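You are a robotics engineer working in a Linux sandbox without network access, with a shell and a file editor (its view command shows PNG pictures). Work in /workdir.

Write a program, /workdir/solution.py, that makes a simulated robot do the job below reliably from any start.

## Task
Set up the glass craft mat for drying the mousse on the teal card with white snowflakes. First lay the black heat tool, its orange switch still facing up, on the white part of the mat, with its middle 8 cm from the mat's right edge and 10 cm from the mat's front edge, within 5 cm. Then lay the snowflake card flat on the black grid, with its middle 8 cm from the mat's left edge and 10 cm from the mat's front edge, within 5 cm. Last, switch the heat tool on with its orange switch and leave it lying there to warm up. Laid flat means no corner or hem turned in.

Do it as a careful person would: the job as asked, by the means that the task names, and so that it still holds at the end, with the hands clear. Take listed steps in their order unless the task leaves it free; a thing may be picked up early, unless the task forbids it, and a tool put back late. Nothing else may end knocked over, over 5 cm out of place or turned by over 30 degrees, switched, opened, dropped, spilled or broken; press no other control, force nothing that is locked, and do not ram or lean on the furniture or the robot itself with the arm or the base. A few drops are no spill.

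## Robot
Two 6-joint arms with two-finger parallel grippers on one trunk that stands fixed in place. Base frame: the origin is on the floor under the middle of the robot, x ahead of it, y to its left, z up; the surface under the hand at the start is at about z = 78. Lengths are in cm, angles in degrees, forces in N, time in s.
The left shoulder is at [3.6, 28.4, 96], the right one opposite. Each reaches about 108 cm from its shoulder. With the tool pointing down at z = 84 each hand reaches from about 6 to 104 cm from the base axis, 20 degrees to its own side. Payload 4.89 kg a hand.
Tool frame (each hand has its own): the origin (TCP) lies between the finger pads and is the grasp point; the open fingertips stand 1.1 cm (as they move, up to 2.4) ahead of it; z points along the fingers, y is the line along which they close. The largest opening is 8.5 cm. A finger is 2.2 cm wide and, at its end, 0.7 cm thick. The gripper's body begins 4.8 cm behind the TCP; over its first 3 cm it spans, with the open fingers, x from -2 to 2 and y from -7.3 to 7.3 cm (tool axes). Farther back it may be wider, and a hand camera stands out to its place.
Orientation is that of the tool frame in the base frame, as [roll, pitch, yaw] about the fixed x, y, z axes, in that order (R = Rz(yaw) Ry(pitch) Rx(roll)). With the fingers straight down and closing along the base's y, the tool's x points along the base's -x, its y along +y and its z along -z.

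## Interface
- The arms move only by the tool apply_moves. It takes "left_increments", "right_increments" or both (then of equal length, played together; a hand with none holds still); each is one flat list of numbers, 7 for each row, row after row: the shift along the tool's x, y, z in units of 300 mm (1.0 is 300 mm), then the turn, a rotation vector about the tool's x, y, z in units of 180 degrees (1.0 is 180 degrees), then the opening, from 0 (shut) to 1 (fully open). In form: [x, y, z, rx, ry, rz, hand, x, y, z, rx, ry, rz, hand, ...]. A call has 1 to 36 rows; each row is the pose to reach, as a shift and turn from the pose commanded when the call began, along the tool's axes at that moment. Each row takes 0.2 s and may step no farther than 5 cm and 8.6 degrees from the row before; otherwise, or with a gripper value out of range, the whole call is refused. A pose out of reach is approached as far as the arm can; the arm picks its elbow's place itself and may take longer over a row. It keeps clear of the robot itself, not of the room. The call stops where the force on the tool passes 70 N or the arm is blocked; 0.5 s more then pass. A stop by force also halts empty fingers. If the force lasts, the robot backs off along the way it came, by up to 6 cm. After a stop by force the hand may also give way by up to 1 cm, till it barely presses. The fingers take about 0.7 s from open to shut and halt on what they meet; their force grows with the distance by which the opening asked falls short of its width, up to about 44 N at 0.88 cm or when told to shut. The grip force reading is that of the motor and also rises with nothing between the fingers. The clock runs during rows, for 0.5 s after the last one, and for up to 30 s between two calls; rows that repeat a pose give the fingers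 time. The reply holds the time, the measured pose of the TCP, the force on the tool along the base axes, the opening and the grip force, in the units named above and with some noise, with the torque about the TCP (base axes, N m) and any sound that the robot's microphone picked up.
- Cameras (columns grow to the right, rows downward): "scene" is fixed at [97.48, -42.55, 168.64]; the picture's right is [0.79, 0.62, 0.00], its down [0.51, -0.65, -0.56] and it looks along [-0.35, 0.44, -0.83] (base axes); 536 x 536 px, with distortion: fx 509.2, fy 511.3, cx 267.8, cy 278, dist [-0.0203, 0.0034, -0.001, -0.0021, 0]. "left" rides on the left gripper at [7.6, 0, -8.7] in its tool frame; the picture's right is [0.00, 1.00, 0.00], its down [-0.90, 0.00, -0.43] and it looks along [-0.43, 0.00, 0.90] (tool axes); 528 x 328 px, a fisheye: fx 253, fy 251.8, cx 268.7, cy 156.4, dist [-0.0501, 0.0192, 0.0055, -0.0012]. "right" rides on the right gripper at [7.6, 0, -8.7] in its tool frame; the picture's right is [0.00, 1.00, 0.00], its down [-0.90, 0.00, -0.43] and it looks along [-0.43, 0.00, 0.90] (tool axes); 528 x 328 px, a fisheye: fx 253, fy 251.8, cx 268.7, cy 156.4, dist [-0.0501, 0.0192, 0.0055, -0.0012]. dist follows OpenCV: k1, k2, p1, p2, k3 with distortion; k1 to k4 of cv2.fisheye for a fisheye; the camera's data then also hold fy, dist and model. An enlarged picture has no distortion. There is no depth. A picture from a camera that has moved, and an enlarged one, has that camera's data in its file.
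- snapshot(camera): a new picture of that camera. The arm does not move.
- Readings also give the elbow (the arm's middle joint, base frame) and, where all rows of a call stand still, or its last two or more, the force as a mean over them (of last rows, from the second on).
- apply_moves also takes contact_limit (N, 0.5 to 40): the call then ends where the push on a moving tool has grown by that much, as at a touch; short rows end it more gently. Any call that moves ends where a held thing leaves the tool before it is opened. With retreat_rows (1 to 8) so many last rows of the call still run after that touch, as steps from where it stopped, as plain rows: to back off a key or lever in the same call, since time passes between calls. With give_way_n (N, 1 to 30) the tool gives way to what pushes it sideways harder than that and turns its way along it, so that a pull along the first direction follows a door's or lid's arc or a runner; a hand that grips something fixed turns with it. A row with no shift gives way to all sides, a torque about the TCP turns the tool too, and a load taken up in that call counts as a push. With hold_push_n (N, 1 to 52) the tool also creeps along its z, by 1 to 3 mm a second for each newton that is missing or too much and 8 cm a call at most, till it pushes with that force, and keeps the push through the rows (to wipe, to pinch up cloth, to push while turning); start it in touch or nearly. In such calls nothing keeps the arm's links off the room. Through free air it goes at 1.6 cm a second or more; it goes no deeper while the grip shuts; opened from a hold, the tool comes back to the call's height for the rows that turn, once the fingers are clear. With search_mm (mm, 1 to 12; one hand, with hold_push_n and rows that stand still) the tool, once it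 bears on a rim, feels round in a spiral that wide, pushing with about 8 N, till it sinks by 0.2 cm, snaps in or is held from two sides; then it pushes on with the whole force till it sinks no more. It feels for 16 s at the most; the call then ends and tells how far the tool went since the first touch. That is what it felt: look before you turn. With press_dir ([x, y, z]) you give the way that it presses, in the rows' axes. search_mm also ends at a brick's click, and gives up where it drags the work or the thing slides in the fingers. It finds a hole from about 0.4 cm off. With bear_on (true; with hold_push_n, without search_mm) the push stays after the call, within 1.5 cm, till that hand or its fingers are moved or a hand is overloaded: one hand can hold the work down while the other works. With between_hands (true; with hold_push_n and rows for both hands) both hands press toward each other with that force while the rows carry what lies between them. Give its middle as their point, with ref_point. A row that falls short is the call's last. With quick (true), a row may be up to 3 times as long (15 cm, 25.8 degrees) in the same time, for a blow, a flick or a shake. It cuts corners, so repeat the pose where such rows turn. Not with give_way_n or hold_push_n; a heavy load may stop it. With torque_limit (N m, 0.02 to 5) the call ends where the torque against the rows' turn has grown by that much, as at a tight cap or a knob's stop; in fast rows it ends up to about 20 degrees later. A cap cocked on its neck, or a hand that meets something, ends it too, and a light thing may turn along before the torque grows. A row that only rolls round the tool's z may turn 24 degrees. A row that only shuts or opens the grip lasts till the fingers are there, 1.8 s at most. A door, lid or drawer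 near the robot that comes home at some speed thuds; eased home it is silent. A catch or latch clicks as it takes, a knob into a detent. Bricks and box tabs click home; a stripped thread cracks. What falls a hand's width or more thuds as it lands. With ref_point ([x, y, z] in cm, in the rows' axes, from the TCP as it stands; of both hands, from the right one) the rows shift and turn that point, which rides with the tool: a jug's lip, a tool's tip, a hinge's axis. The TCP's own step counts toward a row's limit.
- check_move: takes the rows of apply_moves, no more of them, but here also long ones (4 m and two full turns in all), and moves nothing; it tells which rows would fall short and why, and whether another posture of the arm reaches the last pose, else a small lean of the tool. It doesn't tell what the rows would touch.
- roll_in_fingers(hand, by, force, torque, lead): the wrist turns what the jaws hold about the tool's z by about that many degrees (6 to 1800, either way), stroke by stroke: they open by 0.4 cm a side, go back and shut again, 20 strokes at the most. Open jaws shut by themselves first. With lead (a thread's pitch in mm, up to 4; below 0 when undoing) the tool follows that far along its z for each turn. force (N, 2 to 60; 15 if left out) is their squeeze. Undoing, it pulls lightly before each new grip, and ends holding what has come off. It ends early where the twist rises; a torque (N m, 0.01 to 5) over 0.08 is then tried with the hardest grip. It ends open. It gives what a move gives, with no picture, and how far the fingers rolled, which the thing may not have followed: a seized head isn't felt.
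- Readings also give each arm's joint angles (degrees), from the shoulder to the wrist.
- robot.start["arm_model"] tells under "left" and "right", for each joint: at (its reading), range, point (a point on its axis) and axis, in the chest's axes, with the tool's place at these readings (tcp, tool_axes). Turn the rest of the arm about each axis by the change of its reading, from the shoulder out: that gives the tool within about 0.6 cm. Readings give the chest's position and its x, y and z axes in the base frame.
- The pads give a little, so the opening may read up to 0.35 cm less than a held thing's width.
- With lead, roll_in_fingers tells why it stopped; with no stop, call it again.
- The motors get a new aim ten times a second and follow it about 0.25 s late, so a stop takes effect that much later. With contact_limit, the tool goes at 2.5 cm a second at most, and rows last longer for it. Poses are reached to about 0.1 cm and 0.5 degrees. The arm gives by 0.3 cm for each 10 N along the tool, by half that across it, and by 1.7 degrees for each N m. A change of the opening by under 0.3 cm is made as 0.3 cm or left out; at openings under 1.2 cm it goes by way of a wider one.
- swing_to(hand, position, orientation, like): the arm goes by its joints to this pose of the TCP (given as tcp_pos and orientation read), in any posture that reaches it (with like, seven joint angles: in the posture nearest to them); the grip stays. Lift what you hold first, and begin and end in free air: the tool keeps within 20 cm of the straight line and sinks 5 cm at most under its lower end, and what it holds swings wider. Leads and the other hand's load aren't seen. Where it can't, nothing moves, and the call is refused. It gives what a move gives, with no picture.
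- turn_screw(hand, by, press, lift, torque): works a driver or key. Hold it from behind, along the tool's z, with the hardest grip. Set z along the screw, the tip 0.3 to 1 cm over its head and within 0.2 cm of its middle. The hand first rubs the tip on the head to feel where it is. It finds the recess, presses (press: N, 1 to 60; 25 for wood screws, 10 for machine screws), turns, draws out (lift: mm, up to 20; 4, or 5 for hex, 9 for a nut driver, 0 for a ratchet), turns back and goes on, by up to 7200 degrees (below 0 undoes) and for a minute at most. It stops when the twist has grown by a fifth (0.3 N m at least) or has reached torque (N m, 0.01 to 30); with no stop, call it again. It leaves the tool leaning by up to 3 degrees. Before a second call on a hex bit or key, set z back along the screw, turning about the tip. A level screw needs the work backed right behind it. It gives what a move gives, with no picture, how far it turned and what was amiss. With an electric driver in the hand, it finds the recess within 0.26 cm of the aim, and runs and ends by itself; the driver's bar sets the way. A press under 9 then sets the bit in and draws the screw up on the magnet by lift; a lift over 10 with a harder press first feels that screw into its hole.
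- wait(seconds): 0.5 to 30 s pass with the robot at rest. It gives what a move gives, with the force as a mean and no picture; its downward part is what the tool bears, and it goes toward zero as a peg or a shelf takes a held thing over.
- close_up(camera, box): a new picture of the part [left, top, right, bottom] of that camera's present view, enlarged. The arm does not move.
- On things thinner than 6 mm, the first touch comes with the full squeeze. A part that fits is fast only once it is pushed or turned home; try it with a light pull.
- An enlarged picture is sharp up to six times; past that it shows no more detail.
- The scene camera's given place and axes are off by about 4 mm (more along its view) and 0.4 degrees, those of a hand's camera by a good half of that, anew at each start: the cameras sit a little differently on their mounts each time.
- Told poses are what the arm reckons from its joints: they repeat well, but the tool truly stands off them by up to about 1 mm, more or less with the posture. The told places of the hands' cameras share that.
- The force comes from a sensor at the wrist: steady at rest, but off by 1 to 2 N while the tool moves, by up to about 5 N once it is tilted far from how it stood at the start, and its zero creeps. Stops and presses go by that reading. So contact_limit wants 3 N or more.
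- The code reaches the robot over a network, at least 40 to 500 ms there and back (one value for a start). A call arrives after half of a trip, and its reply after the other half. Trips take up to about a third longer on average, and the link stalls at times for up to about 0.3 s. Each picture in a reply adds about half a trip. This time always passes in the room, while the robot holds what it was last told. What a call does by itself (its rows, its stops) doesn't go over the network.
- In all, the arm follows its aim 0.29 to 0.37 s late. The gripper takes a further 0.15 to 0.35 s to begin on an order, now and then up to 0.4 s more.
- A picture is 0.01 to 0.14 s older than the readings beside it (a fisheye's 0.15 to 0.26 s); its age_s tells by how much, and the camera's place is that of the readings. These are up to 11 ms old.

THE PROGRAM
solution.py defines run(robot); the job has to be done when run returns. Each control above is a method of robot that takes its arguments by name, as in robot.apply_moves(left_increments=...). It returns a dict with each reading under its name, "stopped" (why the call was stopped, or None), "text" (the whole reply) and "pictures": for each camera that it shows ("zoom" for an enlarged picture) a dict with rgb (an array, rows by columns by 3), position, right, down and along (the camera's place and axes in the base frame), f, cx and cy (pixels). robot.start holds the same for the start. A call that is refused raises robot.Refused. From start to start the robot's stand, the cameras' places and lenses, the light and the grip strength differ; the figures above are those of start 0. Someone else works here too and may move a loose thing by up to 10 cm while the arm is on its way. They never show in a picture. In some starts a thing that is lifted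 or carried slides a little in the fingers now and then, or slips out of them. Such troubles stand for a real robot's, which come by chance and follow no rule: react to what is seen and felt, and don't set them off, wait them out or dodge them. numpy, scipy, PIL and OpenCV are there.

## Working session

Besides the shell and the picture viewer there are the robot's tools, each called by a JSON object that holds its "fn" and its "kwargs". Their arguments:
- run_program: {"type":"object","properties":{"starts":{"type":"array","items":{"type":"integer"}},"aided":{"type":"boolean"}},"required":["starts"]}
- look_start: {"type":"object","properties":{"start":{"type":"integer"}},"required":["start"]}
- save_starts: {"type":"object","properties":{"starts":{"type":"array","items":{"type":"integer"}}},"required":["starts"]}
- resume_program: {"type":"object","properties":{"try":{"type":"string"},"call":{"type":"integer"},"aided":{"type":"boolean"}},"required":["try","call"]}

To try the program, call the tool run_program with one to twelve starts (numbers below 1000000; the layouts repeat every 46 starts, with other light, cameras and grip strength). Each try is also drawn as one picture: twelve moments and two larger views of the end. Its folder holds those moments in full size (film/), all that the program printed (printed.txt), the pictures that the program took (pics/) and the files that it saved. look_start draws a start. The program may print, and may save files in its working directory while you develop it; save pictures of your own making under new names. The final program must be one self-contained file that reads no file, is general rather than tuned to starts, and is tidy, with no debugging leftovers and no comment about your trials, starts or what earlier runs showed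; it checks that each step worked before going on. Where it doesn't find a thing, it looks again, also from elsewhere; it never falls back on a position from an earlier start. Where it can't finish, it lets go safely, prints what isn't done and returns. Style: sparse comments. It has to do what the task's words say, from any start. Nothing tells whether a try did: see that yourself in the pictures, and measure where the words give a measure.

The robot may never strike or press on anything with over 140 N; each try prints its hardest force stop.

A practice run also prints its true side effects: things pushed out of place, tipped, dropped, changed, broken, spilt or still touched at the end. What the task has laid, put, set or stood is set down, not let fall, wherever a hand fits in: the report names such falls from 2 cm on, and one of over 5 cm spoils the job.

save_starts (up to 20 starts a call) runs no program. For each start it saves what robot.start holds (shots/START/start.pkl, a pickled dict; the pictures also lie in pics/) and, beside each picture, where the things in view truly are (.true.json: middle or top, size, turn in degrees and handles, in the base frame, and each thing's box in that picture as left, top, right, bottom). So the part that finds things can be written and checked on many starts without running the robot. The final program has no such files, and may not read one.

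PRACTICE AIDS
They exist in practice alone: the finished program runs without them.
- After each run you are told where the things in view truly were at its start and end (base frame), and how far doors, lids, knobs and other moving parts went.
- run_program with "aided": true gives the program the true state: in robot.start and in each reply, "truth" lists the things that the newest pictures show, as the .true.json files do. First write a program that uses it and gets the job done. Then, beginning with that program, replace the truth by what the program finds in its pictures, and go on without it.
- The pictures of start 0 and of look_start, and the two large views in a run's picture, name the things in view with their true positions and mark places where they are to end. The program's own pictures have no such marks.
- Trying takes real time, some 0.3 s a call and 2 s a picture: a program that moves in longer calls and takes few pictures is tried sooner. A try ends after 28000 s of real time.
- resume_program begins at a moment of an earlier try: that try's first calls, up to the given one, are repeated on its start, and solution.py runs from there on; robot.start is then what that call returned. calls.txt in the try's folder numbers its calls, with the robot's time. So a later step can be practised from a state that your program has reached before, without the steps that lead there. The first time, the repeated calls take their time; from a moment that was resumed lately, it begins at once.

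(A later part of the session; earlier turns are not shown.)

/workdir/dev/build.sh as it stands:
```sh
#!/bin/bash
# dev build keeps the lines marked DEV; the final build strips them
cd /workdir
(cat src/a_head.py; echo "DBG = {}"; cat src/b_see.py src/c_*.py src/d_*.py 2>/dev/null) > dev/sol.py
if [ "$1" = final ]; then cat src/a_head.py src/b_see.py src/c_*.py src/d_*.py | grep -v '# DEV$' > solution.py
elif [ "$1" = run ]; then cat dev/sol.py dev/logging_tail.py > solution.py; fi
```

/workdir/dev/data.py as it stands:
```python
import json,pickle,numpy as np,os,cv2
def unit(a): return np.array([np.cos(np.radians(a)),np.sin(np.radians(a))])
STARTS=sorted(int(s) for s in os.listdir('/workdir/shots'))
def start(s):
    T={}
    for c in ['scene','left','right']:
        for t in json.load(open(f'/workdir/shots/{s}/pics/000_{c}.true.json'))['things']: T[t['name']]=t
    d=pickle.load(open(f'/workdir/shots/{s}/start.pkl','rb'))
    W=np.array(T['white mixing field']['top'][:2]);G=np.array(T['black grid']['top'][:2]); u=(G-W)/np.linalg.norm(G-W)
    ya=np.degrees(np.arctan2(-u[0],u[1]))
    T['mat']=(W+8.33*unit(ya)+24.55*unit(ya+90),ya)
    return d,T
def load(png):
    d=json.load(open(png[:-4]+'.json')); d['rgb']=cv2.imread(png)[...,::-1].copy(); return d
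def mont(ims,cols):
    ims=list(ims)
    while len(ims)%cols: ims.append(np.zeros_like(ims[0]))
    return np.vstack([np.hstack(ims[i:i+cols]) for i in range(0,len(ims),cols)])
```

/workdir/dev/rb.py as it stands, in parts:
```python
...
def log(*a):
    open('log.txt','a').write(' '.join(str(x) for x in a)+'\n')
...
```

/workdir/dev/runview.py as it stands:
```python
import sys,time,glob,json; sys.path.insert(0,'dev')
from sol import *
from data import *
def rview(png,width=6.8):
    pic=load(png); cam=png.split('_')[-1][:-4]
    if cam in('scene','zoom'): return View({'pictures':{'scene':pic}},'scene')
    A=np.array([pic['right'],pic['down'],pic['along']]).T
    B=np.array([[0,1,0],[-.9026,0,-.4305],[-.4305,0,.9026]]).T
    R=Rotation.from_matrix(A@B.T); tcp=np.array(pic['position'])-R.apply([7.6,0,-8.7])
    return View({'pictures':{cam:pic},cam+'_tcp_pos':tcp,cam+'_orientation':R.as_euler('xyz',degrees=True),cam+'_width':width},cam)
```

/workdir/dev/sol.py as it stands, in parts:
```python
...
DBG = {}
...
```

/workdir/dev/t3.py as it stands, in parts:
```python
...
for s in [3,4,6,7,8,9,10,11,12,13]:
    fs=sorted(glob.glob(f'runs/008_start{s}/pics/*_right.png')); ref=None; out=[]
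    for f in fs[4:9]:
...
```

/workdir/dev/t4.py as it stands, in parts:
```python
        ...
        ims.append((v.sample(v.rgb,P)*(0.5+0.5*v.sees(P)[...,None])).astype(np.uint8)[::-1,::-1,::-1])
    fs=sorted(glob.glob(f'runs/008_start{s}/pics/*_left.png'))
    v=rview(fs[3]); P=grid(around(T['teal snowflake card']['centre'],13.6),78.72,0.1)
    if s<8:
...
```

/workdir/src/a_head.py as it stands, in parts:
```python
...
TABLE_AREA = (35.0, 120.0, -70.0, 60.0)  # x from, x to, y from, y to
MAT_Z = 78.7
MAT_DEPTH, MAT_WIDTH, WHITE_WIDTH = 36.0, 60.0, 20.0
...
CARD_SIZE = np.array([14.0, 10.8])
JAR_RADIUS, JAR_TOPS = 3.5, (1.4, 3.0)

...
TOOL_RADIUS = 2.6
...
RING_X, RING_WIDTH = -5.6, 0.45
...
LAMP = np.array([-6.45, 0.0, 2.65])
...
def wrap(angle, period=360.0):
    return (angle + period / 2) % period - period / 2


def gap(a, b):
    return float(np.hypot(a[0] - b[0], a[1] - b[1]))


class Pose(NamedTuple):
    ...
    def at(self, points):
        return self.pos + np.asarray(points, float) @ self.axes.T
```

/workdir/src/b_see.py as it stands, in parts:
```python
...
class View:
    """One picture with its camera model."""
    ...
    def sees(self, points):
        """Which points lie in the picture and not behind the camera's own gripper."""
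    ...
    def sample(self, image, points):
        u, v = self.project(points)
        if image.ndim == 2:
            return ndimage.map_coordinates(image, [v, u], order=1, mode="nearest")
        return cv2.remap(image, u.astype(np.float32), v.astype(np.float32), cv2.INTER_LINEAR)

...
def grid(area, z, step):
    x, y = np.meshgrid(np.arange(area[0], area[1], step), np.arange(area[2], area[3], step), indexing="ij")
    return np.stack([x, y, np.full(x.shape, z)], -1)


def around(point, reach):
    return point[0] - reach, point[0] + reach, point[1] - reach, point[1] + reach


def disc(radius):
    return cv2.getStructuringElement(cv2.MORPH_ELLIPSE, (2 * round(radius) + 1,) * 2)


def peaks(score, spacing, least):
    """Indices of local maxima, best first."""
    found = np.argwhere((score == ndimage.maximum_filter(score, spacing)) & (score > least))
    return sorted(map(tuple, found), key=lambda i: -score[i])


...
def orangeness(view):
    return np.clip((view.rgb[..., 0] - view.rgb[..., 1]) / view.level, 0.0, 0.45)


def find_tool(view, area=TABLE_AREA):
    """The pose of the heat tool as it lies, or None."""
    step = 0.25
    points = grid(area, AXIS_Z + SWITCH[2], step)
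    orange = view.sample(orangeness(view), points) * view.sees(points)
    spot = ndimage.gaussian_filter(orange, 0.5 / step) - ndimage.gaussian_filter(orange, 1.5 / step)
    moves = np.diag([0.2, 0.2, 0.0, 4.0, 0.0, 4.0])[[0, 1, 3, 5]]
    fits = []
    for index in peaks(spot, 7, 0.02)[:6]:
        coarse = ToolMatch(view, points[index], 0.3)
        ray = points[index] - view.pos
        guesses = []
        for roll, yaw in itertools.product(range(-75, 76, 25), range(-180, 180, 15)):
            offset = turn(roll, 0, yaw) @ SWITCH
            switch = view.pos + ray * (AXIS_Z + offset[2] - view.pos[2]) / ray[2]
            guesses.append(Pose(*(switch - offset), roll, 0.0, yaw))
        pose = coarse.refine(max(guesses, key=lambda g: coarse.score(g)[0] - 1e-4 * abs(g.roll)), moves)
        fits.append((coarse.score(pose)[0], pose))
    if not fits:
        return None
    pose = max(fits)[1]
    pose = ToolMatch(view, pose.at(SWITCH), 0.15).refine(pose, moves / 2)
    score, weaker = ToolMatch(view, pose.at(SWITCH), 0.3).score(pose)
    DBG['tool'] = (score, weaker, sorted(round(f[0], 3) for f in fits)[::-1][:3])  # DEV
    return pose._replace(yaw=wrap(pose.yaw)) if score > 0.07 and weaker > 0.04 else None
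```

View /workdir/dev/a.png

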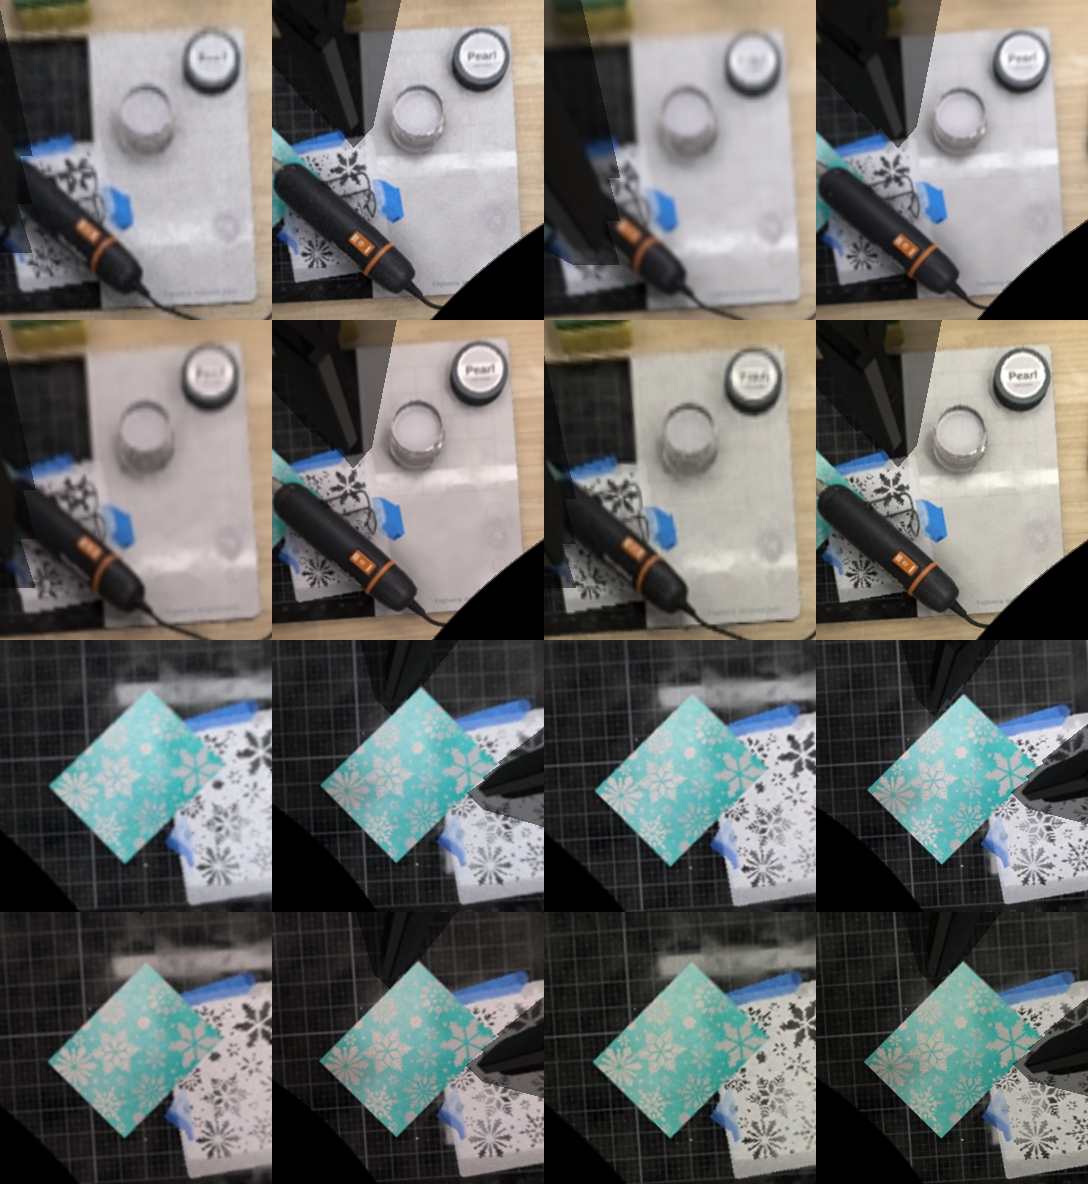

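```bash
cd /workdir; python3 - <<'E'
s=open('src/b_see.py').read()
s=s.replace("if score > 0.07 and weaker > 0.04 else None","if score > 0.06 and weaker > 0.025 else None")
s+='''def ring_offset(view, tool):
    """How far along the tool its ring appears from where the pose puts it, or None."""
    step = 0.02
    points = grid((-2.5, 2.5, -0.6, 0.6), TOOL_RADIUS, step) + (RING_X, 0.0, 0.0)
    profile = view.sample(orangeness(view), tool.at(points)).mean(1)
    n = round(RING_WIDTH / step)
    band = ndimage.uniform_filter1d(profile, n)
    stripe = ndimage.gaussian_filter1d(band - np.maximum(np.roll(band, n + 2), np.roll(band, -n - 2)), 3)
    return points[stripe.argmax(), 0, 0] - RING_X if stripe.max() > 0.07 else None


def lamp_lit(view, tool):
    step = 0.04
    points = tool.at(grid(around(LAMP, 0.6), LAMP[2], step))
    red = view.sample(view.rgb[..., 0], points)
    glow = ndimage.minimum_filter(red, footprint=disc(0.13 / step)).max()
    DBG['lamp'] = (glow, np.percentile(red, 25))  # DEV
    return glow > 215 and glow > np.percentile(red, 25) + 70


def find_jars(view, mat):
    """The middles of the round things (jar, lid) that stand on or near the white part of the mat."""
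    step = 0.2
    points = grid(around(mat.at([0.0, WHITE_WIDTH - MAT_WIDTH / 2 - 8, 0.0]), 26.0), MAT_Z + 2.5, step)
    light = np.log(view.sample(view.rgb.mean(2), points) + 0.3 * view.level)
    gx, gy = (ndimage.gaussian_filter(light, 1.0, order=o) / step * view.sees(points) for o in ((1, 0), (0, 1)))
    votes = []
    for angle in np.linspace(0, 2 * np.pi, 32, endpoint=False):
        c, s = np.cos(angle), np.sin(angle)
        edge = np.clip((np.abs(c * gx + s * gy) - 2 * np.abs(c * gy - s * gx)) / 0.12, 0, 1)
        votes.append(np.max([ndimage.shift(edge, (-r * c / step, -r * s / step), order=0)
                             for r in np.arange(JAR_RADIUS - 0.6, JAR_RADIUS + 0.1, step)], 0))
    score = np.mean(votes, 0)
    DBG['jars'] = [(points[i][:2].round(1).tolist(), round(score[i], 2)) for i in peaks(score, 25, 0.3)[:5]]  # DEV
    return [points[i] for i in peaks(score, round(5 / step), 0.68)]


def tealness(view, points):
    red, green, blue = np.moveaxis(view.sample(view.rgb, points), -1, 0)
    return (green - red - 2 * np.maximum(blue - green - 5, 0)) / (green + 40)


def find_card(view, area=TABLE_AREA):
    """The pose of the patterned teal card, x along its long side, or None if it is not seen whole and flat."""
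    step = 0.15
    points = grid(area, MAT_Z, step)
    seen = view.sees(points)
    teal = tealness(view, points)
    mask = cv2.morphologyEx(((teal > 0.09) & seen).astype(np.uint8), cv2.MORPH_OPEN, disc(1))
    mask = cv2.morphologyEx(mask, cv2.MORPH_CLOSE, disc(0.7 / step))
    best, card = 0.25, None
    for contour in cv2.findContours(mask, cv2.RETR_EXTERNAL, cv2.CHAIN_APPROX_SIMPLE)[0]:
        box = cv2.boxPoints(cv2.minAreaRect(contour))[:, ::-1] * step
        sides = sorted((box[1] - box[0], box[2] - box[1]), key=lambda s: -np.hypot(*s))
        size = np.hypot(*np.transpose(sides))
        filled = cv2.contourArea(cv2.convexHull(contour)) * step ** 2 / CARD_SIZE.prod()
        if np.abs(size - CARD_SIZE).max() > 1.3 or filled < 0.85:
            continue
        pose = Pose(*(points[0, 0] + [*box.mean(0), 0.0]),
                    yaw=wrap(np.degrees(np.arctan2(sides[0][1], sides[0][0])), 180))
        face = pose.at(card_face(-1.0))
        low, high = np.percentile(tealness(view, face)[view.sees(face)], [10, 90])
        DBG.setdefault('card', []).append((round(pose.x), round(pose.y), size.round(1).tolist(), round(filled, 2), round(float(1 - low / high), 2)))  # DEV
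        if 1 - low / high > max(best, 0.55):
            best, card = 1 - low / high, pose
    return card


def card_face(margin, step=0.1):
    x, y = CARD_SIZE / 2 + margin
    return grid((-x, x, -y, y), 0.0, step)


def card_is_at(view, card):
    """Whether the part of the card that is in view agrees with the pose."""
    spots = card_face(3.0, 0.2)
    points = card.at(spots)
    seen = view.sees(points)
    teal = cv2.morphologyEx((tealness(view, points) > 0.09).astype(np.uint8), cv2.MORPH_CLOSE, disc(5)) > 0
    outside = (np.abs(spots[..., :2]) - CARD_SIZE / 2).max(-1)
    on, off = teal[seen & (outside < -0.7)], teal[seen & (outside > 0.7) & (outside < 2.0)]
    DBG['card_at'] = (on.size, on.mean() if on.size else 0, off.mean() if off.size else 0)  # DEV
    return on.size > 100 and on.mean() > 0.8 and off.sum() <= 0.15 * off.size


'''
open('src/b_see.py','w').write(s)
h=open('src/a_head.py').read()
h=h.replace("JAR_RADIUS, JAR_TOPS = 3.5, (1.4, 3.0)","JAR_RADIUS = 3.5")
open('src/a_head.py','w').write(h)
E
dev/build.sh; cat > dev/t5.py <<'E'
from runview import *
J=[];C=[]
for s in STARTS:
    d,T=start(s); c,ya=T['mat']; mat=Pose(*c,MAT_Z,0,0,ya)
    find_jars(View(d,'right'),mat)
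    tj=[mat.at([4.6,-16.6,0]),mat.at([12.4,-25.4,0])]
    r=[]
    for t in tj:
        m=[(gap(p,t),q) for p,q in DBG['jars'] if gap(p,t)<2]; r+=list(m[0]) if m else [9,0]
    r.append(max([q for p,q in DBG['jars'] if min(gap(p,t) for t in tj)>2]+[0])); J.append(r)
    for k in('left','scene'):
        DBG['card']=[]; p=find_card(View(d,k))
        tc=T['teal snowflake card']['centre']
        for e in DBG['card']: C.append((k,gap(e,tc)<3,e[-1]))
        if p and gap(p,tc)>2: print('wrong',s,k,DBG['card'])
print('jar err,score,lid err,score,false\n',np.percentile(J,[0,10,50,90,100],axis=0).round(2))
for k in('left','scene'):
  for b in(True,False):
    x=[e[2] for e in C if e[0]==k and e[1]==b]; print(k,b,len(x),np.percentile(x,[0,50,100]) if x else '')
for s in [3,4,6,7,8,9,10,11,12,13]:
    d,T=start(s); c,ya=T['mat']; mat=Pose(*c,MAT_Z,0,0,ya); tc=T['teal snowflake card']['centre']
    find_jars(rview(sorted(glob.glob(f'runs/008_start{s}/pics/*_right.png'))[2]),mat)
    fs=sorted(glob.glob(f'runs/008_start{s}/pics/*_left.png')); out=[]
    for f in fs[2:5]:
        DBG['card']=[]; v=rview(f); p=find_card(v); ok=card_is_at(v,Pose(*tc,0,0,ya-48.5)); a=DBG['card_at']; no=card_is_at(v,Pose(tc[0],tc[1]+2.5,78.7,0,0,ya-48.5))
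        out.append(f"{p and round(gap(p,tc),2)} {[e[2:] for e in DBG['card'] if gap(e,tc)<3]} {ok}{np.round(a[1:],2)}{no}".replace('np.float64',''))
    print(s,[float(q) for p,q in DBG['jars']][:3],' | '.join(out))
E
python3 dev/t5.py
```

```text
jar err,score,lid err,score,false
 [[9.   0.   1.37 0.   0.  ]
 [9.   0.   1.8  0.   0.  ]
 [9.   0.   9.   0.   1.  ]
 [9.   0.   9.   1.   1.  ]
 [9.   0.   9.   1.   1.  ]]
left True 14 [0.7   0.795 0.99 ]
left False 80 [0.14 0.33 0.58]
scene True 65 [0.73 0.9  1.17]
scene False 61 [0.3  0.34 0.42]
3 [1.0, 1.0, 1.0] 0.22 [([14.699999809265137, 11.5], (1.08), 0.86)] True[1. 0.]False | 0.2 [([14.5, 11.199999809265137], (1.06), 0.92)] True[1. 0.]False | 0.17 [([14.399999618530273, 11.100000381469727], (0.96), 0.96)] True[1. 0.]False
4 [1.0, 1.0, 1.0] 0.46 [([14.300000190734863, 11.100000381469727], (1.03), 0.9)] True[0.99 0.  ]False | 0.41 [([13.899999618530273, 10.800000190734863], (0.98), 0.96)] True[1. 0.]False | 0.36 [([13.699999809265137, 10.5], (0.89), 1.0)] True[1. 0.]False
6 [1.0, 1.0, 1.0] 0.31 [([14.300000190734863, 11.199999809265137], (1.05), 1.02)] True[0.97 0.  ]False | 0.15 [([14.399999618530273, 11.100000381469727], (1.04), 1.08)] True[0.97 0.  ]False | 0.2 [([14.300000190734863, 10.899999618530273], (0.95), 1.14)] True[0.99 0.  ]False
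7 [1.0, 1.0, 1.0] 0.35 [([14.5, 11.300000190734863], (1.07), 0.91)] True[1. 0.]False | 0.18 [([14.399999618530273, 11.199999809265137], (1.06), 0.97)] True[1. 0.]False | 0.23 [([14.399999618530273, 11.100000381469727], (0.98), 1.01)] True[1. 0.]False
8 [1.0, 1.0, 1.0] 0.27 [([14.699999809265137, 11.600000381469727], (1.09), 0.92)] True[0.97 0.  ]False | 0.21 [([14.600000381469727, 11.399999618530273], (1.07), 0.96)] True[0.99 0.  ]False | 0.19 [([14.600000381469727, 11.199999809265137], (0.99), 1.0)] True[1. 0.]False
9 [1.0, 1.0, 1.0] 0.34 [([14.5, 11.300000190734863], (1.05), 0.8)] True[1. 0.]False | 0.29 [([14.100000381469727, 10.899999618530273], (1.0), 0.86)] True[1. 0.]False | 0.37 [([13.800000190734863, 10.600000381469727], (0.89), 0.89)] True[1. 0.]False
10 [1.0, 1.0, 1.0] 0.36 [([14.800000190734863, 11.5], (1.11), 0.79)] True[1. 0.]False | 0.39 [([14.600000381469727, 11.300000190734863], (1.06), 0.85)] True[1. 0.]False | 0.49 [([14.600000381469727, 11.199999809265137], (1.01), 0.85)] True[1.   0.07]False
11 [1.0, 1.0, 1.0] 0.35 [([14.399999618530273, 11.399999618530273], (1.07), 0.89)] True[0.98 0.  ]False | 0.37 [([14.5, 11.300000190734863], (1.06), 0.95)] True[0.99 0.  ]False | 0.38 [([14.300000190734863, 10.899999618530273], (0.96), 0.97)] True[1. 0.]False
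12 [1.0, 1.0, 1.0] 0.4 [([14.5, 11.300000190734863], (1.07), 0.91)] True[0.97 0.  ]False | 0.37 [([14.399999618530273, 11.100000381469727], (1.04), 0.97)] True[1. 0.]False | 0.4 [([14.300000190734863, 10.899999618530273], (0.95), 1.01)] True[1. 0.]False
13 [1.0, 1.0, 1.0] 0.04 [([14.600000381469727, 11.399999618530273], (1.08), 0.84)] True[1. 0.]False | 0.11 [([14.5, 11.300000190734863], (1.07), 0.91)] True[1. 0.]False | 0.2 [([14.600000381469727, 11.199999809265137], (0.98), 0.95)] True[1. 0.]False
```

```bash
cd /workdir && ls -la . src dev && cat src/a_head.py && cat dev/build.sh
```

```text
.:
total 40
drwxr-xr-x  8 agent agent 4096 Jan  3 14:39 .
drwxr-xr-x 22 root  root  4096 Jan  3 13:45 ..
drwxr-xr-x  2 agent agent 4096 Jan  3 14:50 dev
drwxr-xr-x  2 agent agent 4096 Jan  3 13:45 pics
drwxr-xr-x 20 agent agent 4096 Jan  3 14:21 runs
drwxr-xr-x 78 agent agent 4096 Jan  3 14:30 shots
-rw-r--r--  1 agent agent 4798 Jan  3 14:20 solution.py
drwxr-xr-x  2 agent agent 4096 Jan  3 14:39 src
drwxr-xr-x  3 agent agent 4096 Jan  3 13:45 start0

dev:
total 14384
drwxr-xr-x 2 agent agent    4096 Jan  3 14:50 .
drwxr-xr-x 8 agent agent    4096 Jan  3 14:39 ..
-rw-r--r-- 1 agent agent 1892897 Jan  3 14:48 a.png
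-rwxr-xr-x 1 agent agent     385 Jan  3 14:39 build.sh
-rw-r--r-- 1 agent agent     917 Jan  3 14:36 data.py
-rw-r--r-- 1 agent agent    1832 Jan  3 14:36 g.py
-rw-r--r-- 1 agent agent 4321669 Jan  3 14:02 m0.png
-rw-r--r-- 1 agent agent 4246301 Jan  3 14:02 m1.png
-rw-r--r-- 1 agent agent 4178417 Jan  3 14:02 m2.png
-rw-r--r-- 1 agent agent     625 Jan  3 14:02 mont.py
-rw-r--r-- 1 agent agent    1980 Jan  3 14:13 rb.py
-rw-r--r-- 1 agent agent     581 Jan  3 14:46 runview.py
-rw-r--r-- 1 agent agent     640 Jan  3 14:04 show.py
-rw-r--r-- 1 agent agent   16011 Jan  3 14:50 sol.py
-rw-r--r-- 1 agent agent    1225 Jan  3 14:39 t1.py
-rw-r--r-- 1 agent agent    1164 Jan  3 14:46 t2.py
-rw-r--r-- 1 agent agent    1004 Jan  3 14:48 t3.py
-rw-r--r-- 1 agent agent     798 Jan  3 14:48 t4.py
-rw-r--r-- 1 agent agent    1603 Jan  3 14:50 t5.py
-rw-r--r-- 1 agent agent    1289 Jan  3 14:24 view0.py

src:
total 28
drwxr-xr-x 2 agent agent  4096 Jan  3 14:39 .
drwxr-xr-x 8 agent agent  4096 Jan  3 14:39 ..
-rw-r--r-- 1 agent agent  1872 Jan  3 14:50 a_head.py
-rw-r--r-- 1 agent agent 14130 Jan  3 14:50 b_see.py
"""Lay the heat tool and the snowflake card in their places on the craft mat, then switch the tool on.

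Lengths are in cm, angles in degrees, forces in N, all in the robot's base frame.
"""
import itertools
from typing import NamedTuple

import cv2
import numpy as np
from scipy import ndimage, optimize
from scipy.spatial.transform import Rotation

TABLE_AREA = (35.0, 120.0, -70.0, 60.0)  # x from, x to, y from, y to
MAT_Z = 78.7
MAT_DEPTH, MAT_WIDTH, WHITE_WIDTH = 36.0, 60.0, 20.0
FROM_FRONT, FROM_SIDE = 10.0, 8.0
CARD_SIZE = np.array([14.0, 10.8])
JAR_RADIUS = 3.5

# The heat tool's own frame: origin at its middle, x toward the nozzle, z through the switch.
TOOL_RADIUS = 2.6
AXIS_Z = MAT_Z + TOOL_RADIUS
RING_X, RING_WIDTH = -5.6, 0.45
SWITCH = np.array([-3.5, 0.0, 3.15])
SWITCH_SIZE = np.array([2.7, 1.4])
LAMP = np.array([-6.45, 0.0, 2.65])
GRIP = np.array([-3.0, 0.0, -0.2])  # as near to the middle as the wire stand allows
OUTLINE = np.array([(x, 0.0, 2.6) for x in np.linspace(-7.8, 7.2, 7)]  # circles: x, y, radius
                   + [(11.2, 0.0, 1.2), (2.0, -4.6, 2.0), (-3.0, -4.0, 1.2), (-3.0, 4.0, 1.2)])

UP = np.array([0.0, 0.0, 1.0])


class Unfinished(Exception):
    """A step could not be done."""


def turn(roll=0.0, pitch=0.0, yaw=0.0):
    return Rotation.from_euler("xyz", [roll, pitch, yaw], degrees=True).as_matrix()


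def wrap(angle, period=360.0):
    return (angle + period / 2) % period - period / 2


def gap(a, b):
    return float(np.hypot(a[0] - b[0], a[1] - b[1]))


class Pose(NamedTuple):
    x: float
    y: float
    z: float
    roll: float = 0.0
    pitch: float = 0.0
    yaw: float = 0.0

    @property
    def pos(self):
        return np.array(self[:3])

    @property
    def axes(self):
        return turn(*self[3:])

    def at(self, points):
        return self.pos + np.asarray(points, float) @ self.axes.T


#!/bin/bash
# dev build keeps the lines marked DEV; the final build strips them
cd /workdir
(cat src/a_head.py; echo "DBG = {}"; cat src/b_see.py src/c_*.py src/d_*.py 2>/dev/null) > dev/sol.py
if [ "$1" = final ]; then cat src/a_head.py src/b_see.py src/c_*.py src/d_*.py | grep -v '# DEV$' > solution.py
elif [ "$1" = run ]; then cat dev/sol.py dev/logging_tail.py > solution.py; fi
```

```bash
cd /workdir && cat src/b_see.py
```

```text
# ---------------------------------------------------------------- seeing

class View:
    """One picture with its camera model."""

    def __init__(self, reply, camera):
        self.pic = reply["pictures"][camera]
        self.rgb = np.asarray(self.pic["rgb"], np.float32)
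        self.level = max(float(np.percentile(self.rgb.mean(2), 85)), 30.0)
        self.pos = np.array(self.pic["position"], float)
        self.axes = np.array([self.pic[k] for k in ("right", "down", "along")], float)
        self.hand = None
        if camera != "scene":
            self.hand = (np.array(reply[camera + "_tcp_pos"]), turn(*reply[camera + "_orientation"]),
                         reply[camera + "_width"])

    def project(self, points):
        pic = self.pic
        c = (points - self.pos) @ self.axes.T
        x, y = (c[..., i] / np.maximum(c[..., 2], 1e-2) for i in (0, 1))
        r2 = x * x + y * y
        if pic.get("model") == "fisheye":
            r = np.sqrt(r2) + 1e-9
            t = np.arctan(r)
            gain = t * np.polyval([*pic["dist"][::-1], 1.0], t * t) / r
            x, y = x * gain, y * gain
        else:
            k1, k2, p1, p2, k3 = pic.get("dist", np.zeros(5))
            r2 = np.minimum(r2, 4.0)
            gain = 1 + r2 * (k1 + r2 * (k2 + r2 * k3))
            x, y = (x * gain + 2 * p1 * x * y + p2 * (r2 + 2 * x * x),
                    y * gain + p1 * (r2 + 2 * y * y) + 2 * p2 * x * y)
        return pic["f"] * x + pic["cx"], pic.get("fy", pic["f"]) * y + pic["cy"]

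    def sees(self, points):
        """Which points lie in the picture and not behind the camera's own gripper."""
        u, v = self.project(points)
        rays = points - self.pos
        seen = (u > 1) & (v > 1) & (u < self.rgb.shape[1] - 2) & (v < self.rgb.shape[0] - 2)
        seen &= rays @ self.axes[2] > 0.53 * np.linalg.norm(rays, axis=-1)
        if self.hand:
            tcp, axes, width = self.hand
            eye, rays = (self.pos - tcp) @ axes, rays @ axes
            for x in (1.3, 0.0, -1.3):
                t = (x - eye[0]) / np.minimum(rays[..., 0], -1e-3)
                side = np.abs(eye[1] + t * rays[..., 1]) - width / 2
                back = finger_tip(width) + 0.3 - (eye[2] + t * rays[..., 2])
                finger = (back > 0) & (side > -0.2 - 0.2 * back) & (side < 1.2 + 0.6 * back)
                seen &= ~((t < 1) & (finger | (back > 6.5)))
        return seen

    def sample(self, image, points):
        u, v = self.project(points)
        if image.ndim == 2:
            return ndimage.map_coordinates(image, [v, u], order=1, mode="nearest")
        return cv2.remap(image, u.astype(np.float32), v.astype(np.float32), cv2.INTER_LINEAR)

    def pixels_per_cm(self, point):
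        return self.pic["f"] / np.linalg.norm(point - self.pos)


def finger_tip(width):
    """How far the fingertips stand ahead of the TCP."""
    return float(np.interp(width, [0.0, 3.0, 5.0, 6.8, 8.5], [2.4, 2.3, 2.05, 1.7, 1.1]))


def grid(area, z, step):
    x, y = np.meshgrid(np.arange(area[0], area[1], step), np.arange(area[2], area[3], step), indexing="ij")
    return np.stack([x, y, np.full(x.shape, z)], -1)


def around(point, reach):
    return point[0] - reach, point[0] + reach, point[1] - reach, point[1] + reach


def disc(radius):
    return cv2.getStructuringElement(cv2.MORPH_ELLIPSE, (2 * round(radius) + 1,) * 2)


def peaks(score, spacing, least):
    """Indices of local maxima, best first."""
    found = np.argwhere((score == ndimage.maximum_filter(score, spacing)) & (score > least))
    return sorted(map(tuple, found), key=lambda i: -score[i])


def find_mat(views):
    """Match a black and white rectangle on wood; x points away from the robot, y to the left."""
    step = 0.5
    points = grid(TABLE_AREA, MAT_Z, step)
    cues, count = 0.0, 0.0
    for view in views:
        seen = view.sees(points)
        if not seen.any():
            continue
        rgb = view.sample(view.rgb, points)
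        warmth = np.log((rgb[..., 0] + 10) / (rgb[..., 2] + 10))
        wood = (warmth - np.percentile(warmth[seen], 70) + 0.14) / 0.08
        light = (rgb.mean(2) / view.level - 0.48) / 0.2
        cues = cues + np.clip(np.dstack([wood, light]), -1, 1) * seen[..., None]
        count = count + seen[..., None]
    if not np.any(count):
        return None
    cues = (cues / np.maximum(count, 1)).astype(np.float32)
    offsets = grid(around((0.0, 0.0), 38.0), 0.0, step)
    best, mat = 0.0, None
    for yaw in np.arange(-30.0, 30.1, 1.0):
        x, y, _ = np.moveaxis(offsets @ turn(yaw=yaw), -1, 0)
        outside = np.maximum(np.abs(x) - MAT_DEPTH / 2, np.abs(y) - MAT_WIDTH / 2)
        past_white = y + MAT_WIDTH / 2 - WHITE_WIDTH
        rim = np.clip(outside / step, -1, 1) * (np.abs(outside) < 2)
        divide = -np.clip(past_white / step, -1, 1) * (np.abs(past_white) < 2) * (outside < -2)
        kernel = np.dstack([rim, rim * (past_white > 0) + divide]).astype(np.float32)
        score = sum(cv2.filter2D(cues[..., i], -1, kernel[..., i], borderType=cv2.BORDER_CONSTANT)
                    for i in (0, 1)) / np.abs(kernel).sum()
        if score.max() > best:
            best = score.max()
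            mat = Pose(*points[np.unravel_index(score.argmax(), score.shape)], yaw=yaw)
    DBG['mat'] = best  # DEV
    return mat if best > 0.45 else None


class ToolMatch:
    """Compares a pose of the heat tool with a picture by its orange ring and switch on the black body."""

    def __init__(self, view, near, margin):
        self.view, self.margin = view, margin
        blur = max(0.6, 0.8 * margin * view.pixels_per_cm(near))
        self.orange = cv2.GaussianBlur(orangeness(view), (0, 0), blur)
        self.light = view.rgb.min(2) / view.level
        half, marks = SWITCH_SIZE / 2, []
        for is_orange, (a, b) in ((1, half - margin), (0, half + margin)):
            marks += [(x * half[0], s * b, is_orange) for s in (-1, 1) for x in np.linspace(-0.8, 0.8, 9)]
            marks += [(s * a, y * half[1], is_orange) for s in (-1, 1) for y in np.linspace(-0.6, 0.6, 4)]
        marks = np.array(marks)
        self.switch = SWITCH + marks * (1, 1, 0)
        inner, outer = max(RING_WIDTH / 2 - margin, 0.0), RING_WIDTH / 2 + margin
        ring = [(RING_X + s * dx, TOOL_RADIUS, angle, is_orange) for angle in np.linspace(-0.85, 0.85, 11)
                for s in (-1, 1) for is_orange, dx in ((1, inner), (0, outer))]
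        ring += [(RING_X, TOOL_RADIUS + dr, s, is_orange) for s in (-1, 1) * 3
                 for is_orange, dr in ((1, -margin), (0, margin))]
        self.ring = np.array(ring)
        self.expected = np.r_[marks[:, 2], self.ring[:, 3]] - 0.5
        self.body = np.array([(x, TOOL_RADIUS, angle) for x in (-8.5, -7.5, -1, 1, 3, 5, 7)
                              for angle in (-0.5, 0.0, 0.5)])

    def facing(self, pose, spots):
        """Points round the body; angle 0 faces the camera and +-1 lies on the outline."""
        eye = (self.view.pos - pose.pos) @ pose.axes
        span = np.arccos(min(TOOL_RADIUS / np.hypot(eye[1], eye[2]), 1.0))
        angle = np.arctan2(eye[1], eye[2]) + span * spots[:, 2]
        return np.c_[spots[:, 0], spots[:, 1] * np.sin(angle), spots[:, 1] * np.cos(angle)]

    def score(self, pose):
        values = self.view.sample(self.orange, pose.at(np.r_[self.switch, self.facing(pose, self.ring)]))
        n = len(self.switch)
        switch, ring = (np.mean(4 * self.expected[part] * values[part]) for part in (slice(n), slice(n, None)))
        body = self.view.sample(self.light, pose.at(self.facing(pose, self.body)))
        return (switch + ring) / 2 - 0.3 * np.mean(np.clip(body - 0.5, 0, 0.4)), min(switch, ring)

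    def refine(self, pose, moves):
        """The best pose near the given one; each row of moves is a typical change of one free parameter."""
        def changed(amounts):
            return Pose(*(np.array(pose) + amounts @ moves))

        n = len(moves)
        found = optimize.minimize(lambda a: 5e-4 * a @ a - self.score(changed(a))[0], np.zeros(n),
                                  method="Nelder-Mead", options={"xatol": 0.02, "fatol": 1e-4,
                                                                 "initial_simplex": np.eye(n + 1, n) - 0.2})
        return changed(found.x)


def orangeness(view):
    return np.clip((view.rgb[..., 0] - view.rgb[..., 1]) / view.level, 0.0, 0.45)


def find_tool(view, area=TABLE_AREA):
    """The pose of the heat tool as it lies, or None."""
    step = 0.25
    points = grid(area, AXIS_Z + SWITCH[2], step)
    orange = view.sample(orangeness(view), points) * view.sees(points)
    spot = ndimage.gaussian_filter(orange, 0.5 / step) - ndimage.gaussian_filter(orange, 1.5 / step)
    moves = np.diag([0.2, 0.2, 0.0, 4.0, 0.0, 4.0])[[0, 1, 3, 5]]
    fits = []
    for index in peaks(spot, 7, 0.02)[:6]:
        coarse = ToolMatch(view, points[index], 0.3)
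        ray = points[index] - view.pos
        guesses = []
        for roll, yaw in itertools.product(range(-75, 76, 25), range(-180, 180, 15)):
            offset = turn(roll, 0, yaw) @ SWITCH
            switch = view.pos + ray * (AXIS_Z + offset[2] - view.pos[2]) / ray[2]
            guesses.append(Pose(*(switch - offset), roll, 0.0, yaw))
        pose = coarse.refine(max(guesses, key=lambda g: coarse.score(g)[0] - 1e-4 * abs(g.roll)), moves)
        fits.append((coarse.score(pose)[0], pose))
    if not fits:
        return None
    pose = max(fits)[1]
    pose = ToolMatch(view, pose.at(SWITCH), 0.15).refine(pose, moves / 2)
    score, weaker = ToolMatch(view, pose.at(SWITCH), 0.3).score(pose)
    DBG['tool'] = (score, weaker, sorted(round(f[0], 3) for f in fits)[::-1][:3])  # DEV
    return pose._replace(yaw=wrap(pose.yaw)) if score > 0.06 and weaker > 0.025 else None


def ring_offset(view, tool):
    """How far along the tool its ring appears from where the pose puts it, or None."""
    step = 0.02
    points = grid((-2.5, 2.5, -0.6, 0.6), TOOL_RADIUS, step) + (RING_X, 0.0, 0.0)
    profile = view.sample(orangeness(view), tool.at(points)).mean(1)
    n = round(RING_WIDTH / step)
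    band = ndimage.uniform_filter1d(profile, n)
    stripe = ndimage.gaussian_filter1d(band - np.maximum(np.roll(band, n + 2), np.roll(band, -n - 2)), 3)
    return points[stripe.argmax(), 0, 0] - RING_X if stripe.max() > 0.07 else None


def lamp_lit(view, tool):
    step = 0.04
    points = tool.at(grid(around(LAMP, 0.6), LAMP[2], step))
    red = view.sample(view.rgb[..., 0], points)
    glow = ndimage.minimum_filter(red, footprint=disc(0.13 / step)).max()
    DBG['lamp'] = (glow, np.percentile(red, 25))  # DEV
    return glow > 215 and glow > np.percentile(red, 25) + 70


def find_jars(view, mat):
    """The middles of the round things (jar, lid) that stand on or near the white part of the mat."""
    step = 0.2
    points = grid(around(mat.at([0.0, WHITE_WIDTH - MAT_WIDTH / 2 - 8, 0.0]), 26.0), MAT_Z + 2.5, step)
    light = np.log(view.sample(view.rgb.mean(2), points) + 0.3 * view.level)
    gx, gy = (ndimage.gaussian_filter(light, 1.0, order=o) / step * view.sees(points) for o in ((1, 0), (0, 1)))
    votes = []
    for angle in np.linspace(0, 2 * np.pi, 32, endpoint=False):
        c, s = np.cos(angle), np.sin(angle)
        edge = np.clip((np.abs(c * gx + s * gy) - 2 * np.abs(c * gy - s * gx)) / 0.12, 0, 1)
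        votes.append(np.max([ndimage.shift(edge, (-r * c / step, -r * s / step), order=0)
                             for r in np.arange(JAR_RADIUS - 0.6, JAR_RADIUS + 0.1, step)], 0))
    score = np.mean(votes, 0)
    DBG['jars'] = [(points[i][:2].round(1).tolist(), round(score[i], 2)) for i in peaks(score, 25, 0.3)[:5]]  # DEV
    return [points[i] for i in peaks(score, round(5 / step), 0.68)]


def tealness(view, points):
    red, green, blue = np.moveaxis(view.sample(view.rgb, points), -1, 0)
    return (green - red - 2 * np.maximum(blue - green - 5, 0)) / (green + 40)


def find_card(view, area=TABLE_AREA):
    """The pose of the patterned teal card, x along its long side, or None if it is not seen whole and flat."""
    step = 0.15
    points = grid(area, MAT_Z, step)
    seen = view.sees(points)
    teal = tealness(view, points)
    mask = cv2.morphologyEx(((teal > 0.09) & seen).astype(np.uint8), cv2.MORPH_OPEN, disc(1))
    mask = cv2.morphologyEx(mask, cv2.MORPH_CLOSE, disc(0.7 / step))
    best, card = 0.25, None
    for contour in cv2.findContours(mask, cv2.RETR_EXTERNAL, cv2.CHAIN_APPROX_SIMPLE)[0]:
        box = cv2.boxPoints(cv2.minAreaRect(contour))[:, ::-1] * step
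        sides = sorted((box[1] - box[0], box[2] - box[1]), key=lambda s: -np.hypot(*s))
        size = np.hypot(*np.transpose(sides))
        filled = cv2.contourArea(cv2.convexHull(contour)) * step ** 2 / CARD_SIZE.prod()
        if np.abs(size - CARD_SIZE).max() > 1.3 or filled < 0.85:
            continue
        pose = Pose(*(points[0, 0] + [*box.mean(0), 0.0]),
                    yaw=wrap(np.degrees(np.arctan2(sides[0][1], sides[0][0])), 180))
        face = pose.at(card_face(-1.0))
        low, high = np.percentile(tealness(view, face)[view.sees(face)], [10, 90])
        DBG.setdefault('card', []).append((round(pose.x), round(pose.y), size.round(1).tolist(), round(filled, 2), round(float(1 - low / high), 2)))  # DEV
        if 1 - low / high > max(best, 0.55):
            best, card = 1 - low / high, pose
    return card


def card_face(margin, step=0.1):
    x, y = CARD_SIZE / 2 + margin
    return grid((-x, x, -y, y), 0.0, step)


def card_is_at(view, card):
    """Whether the part of the card that is in view agrees with the pose."""
    spots = card_face(3.0, 0.2)
    points = card.at(spots)
    seen = view.sees(points)
    teal = cv2.morphologyEx((tealness(view, points) > 0.09).astype(np.uint8), cv2.MORPH_CLOSE, disc(5)) > 0
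    outside = (np.abs(spots[..., :2]) - CARD_SIZE / 2).max(-1)
    on, off = teal[seen & (outside < -0.7)], teal[seen & (outside > 0.7) & (outside < 2.0)]
    DBG['card_at'] = (on.size, on.mean() if on.size else 0, off.mean() if off.size else 0)  # DEV
    return on.size > 100 and on.mean() > 0.8 and off.sum() <= 0.15 * off.size
```

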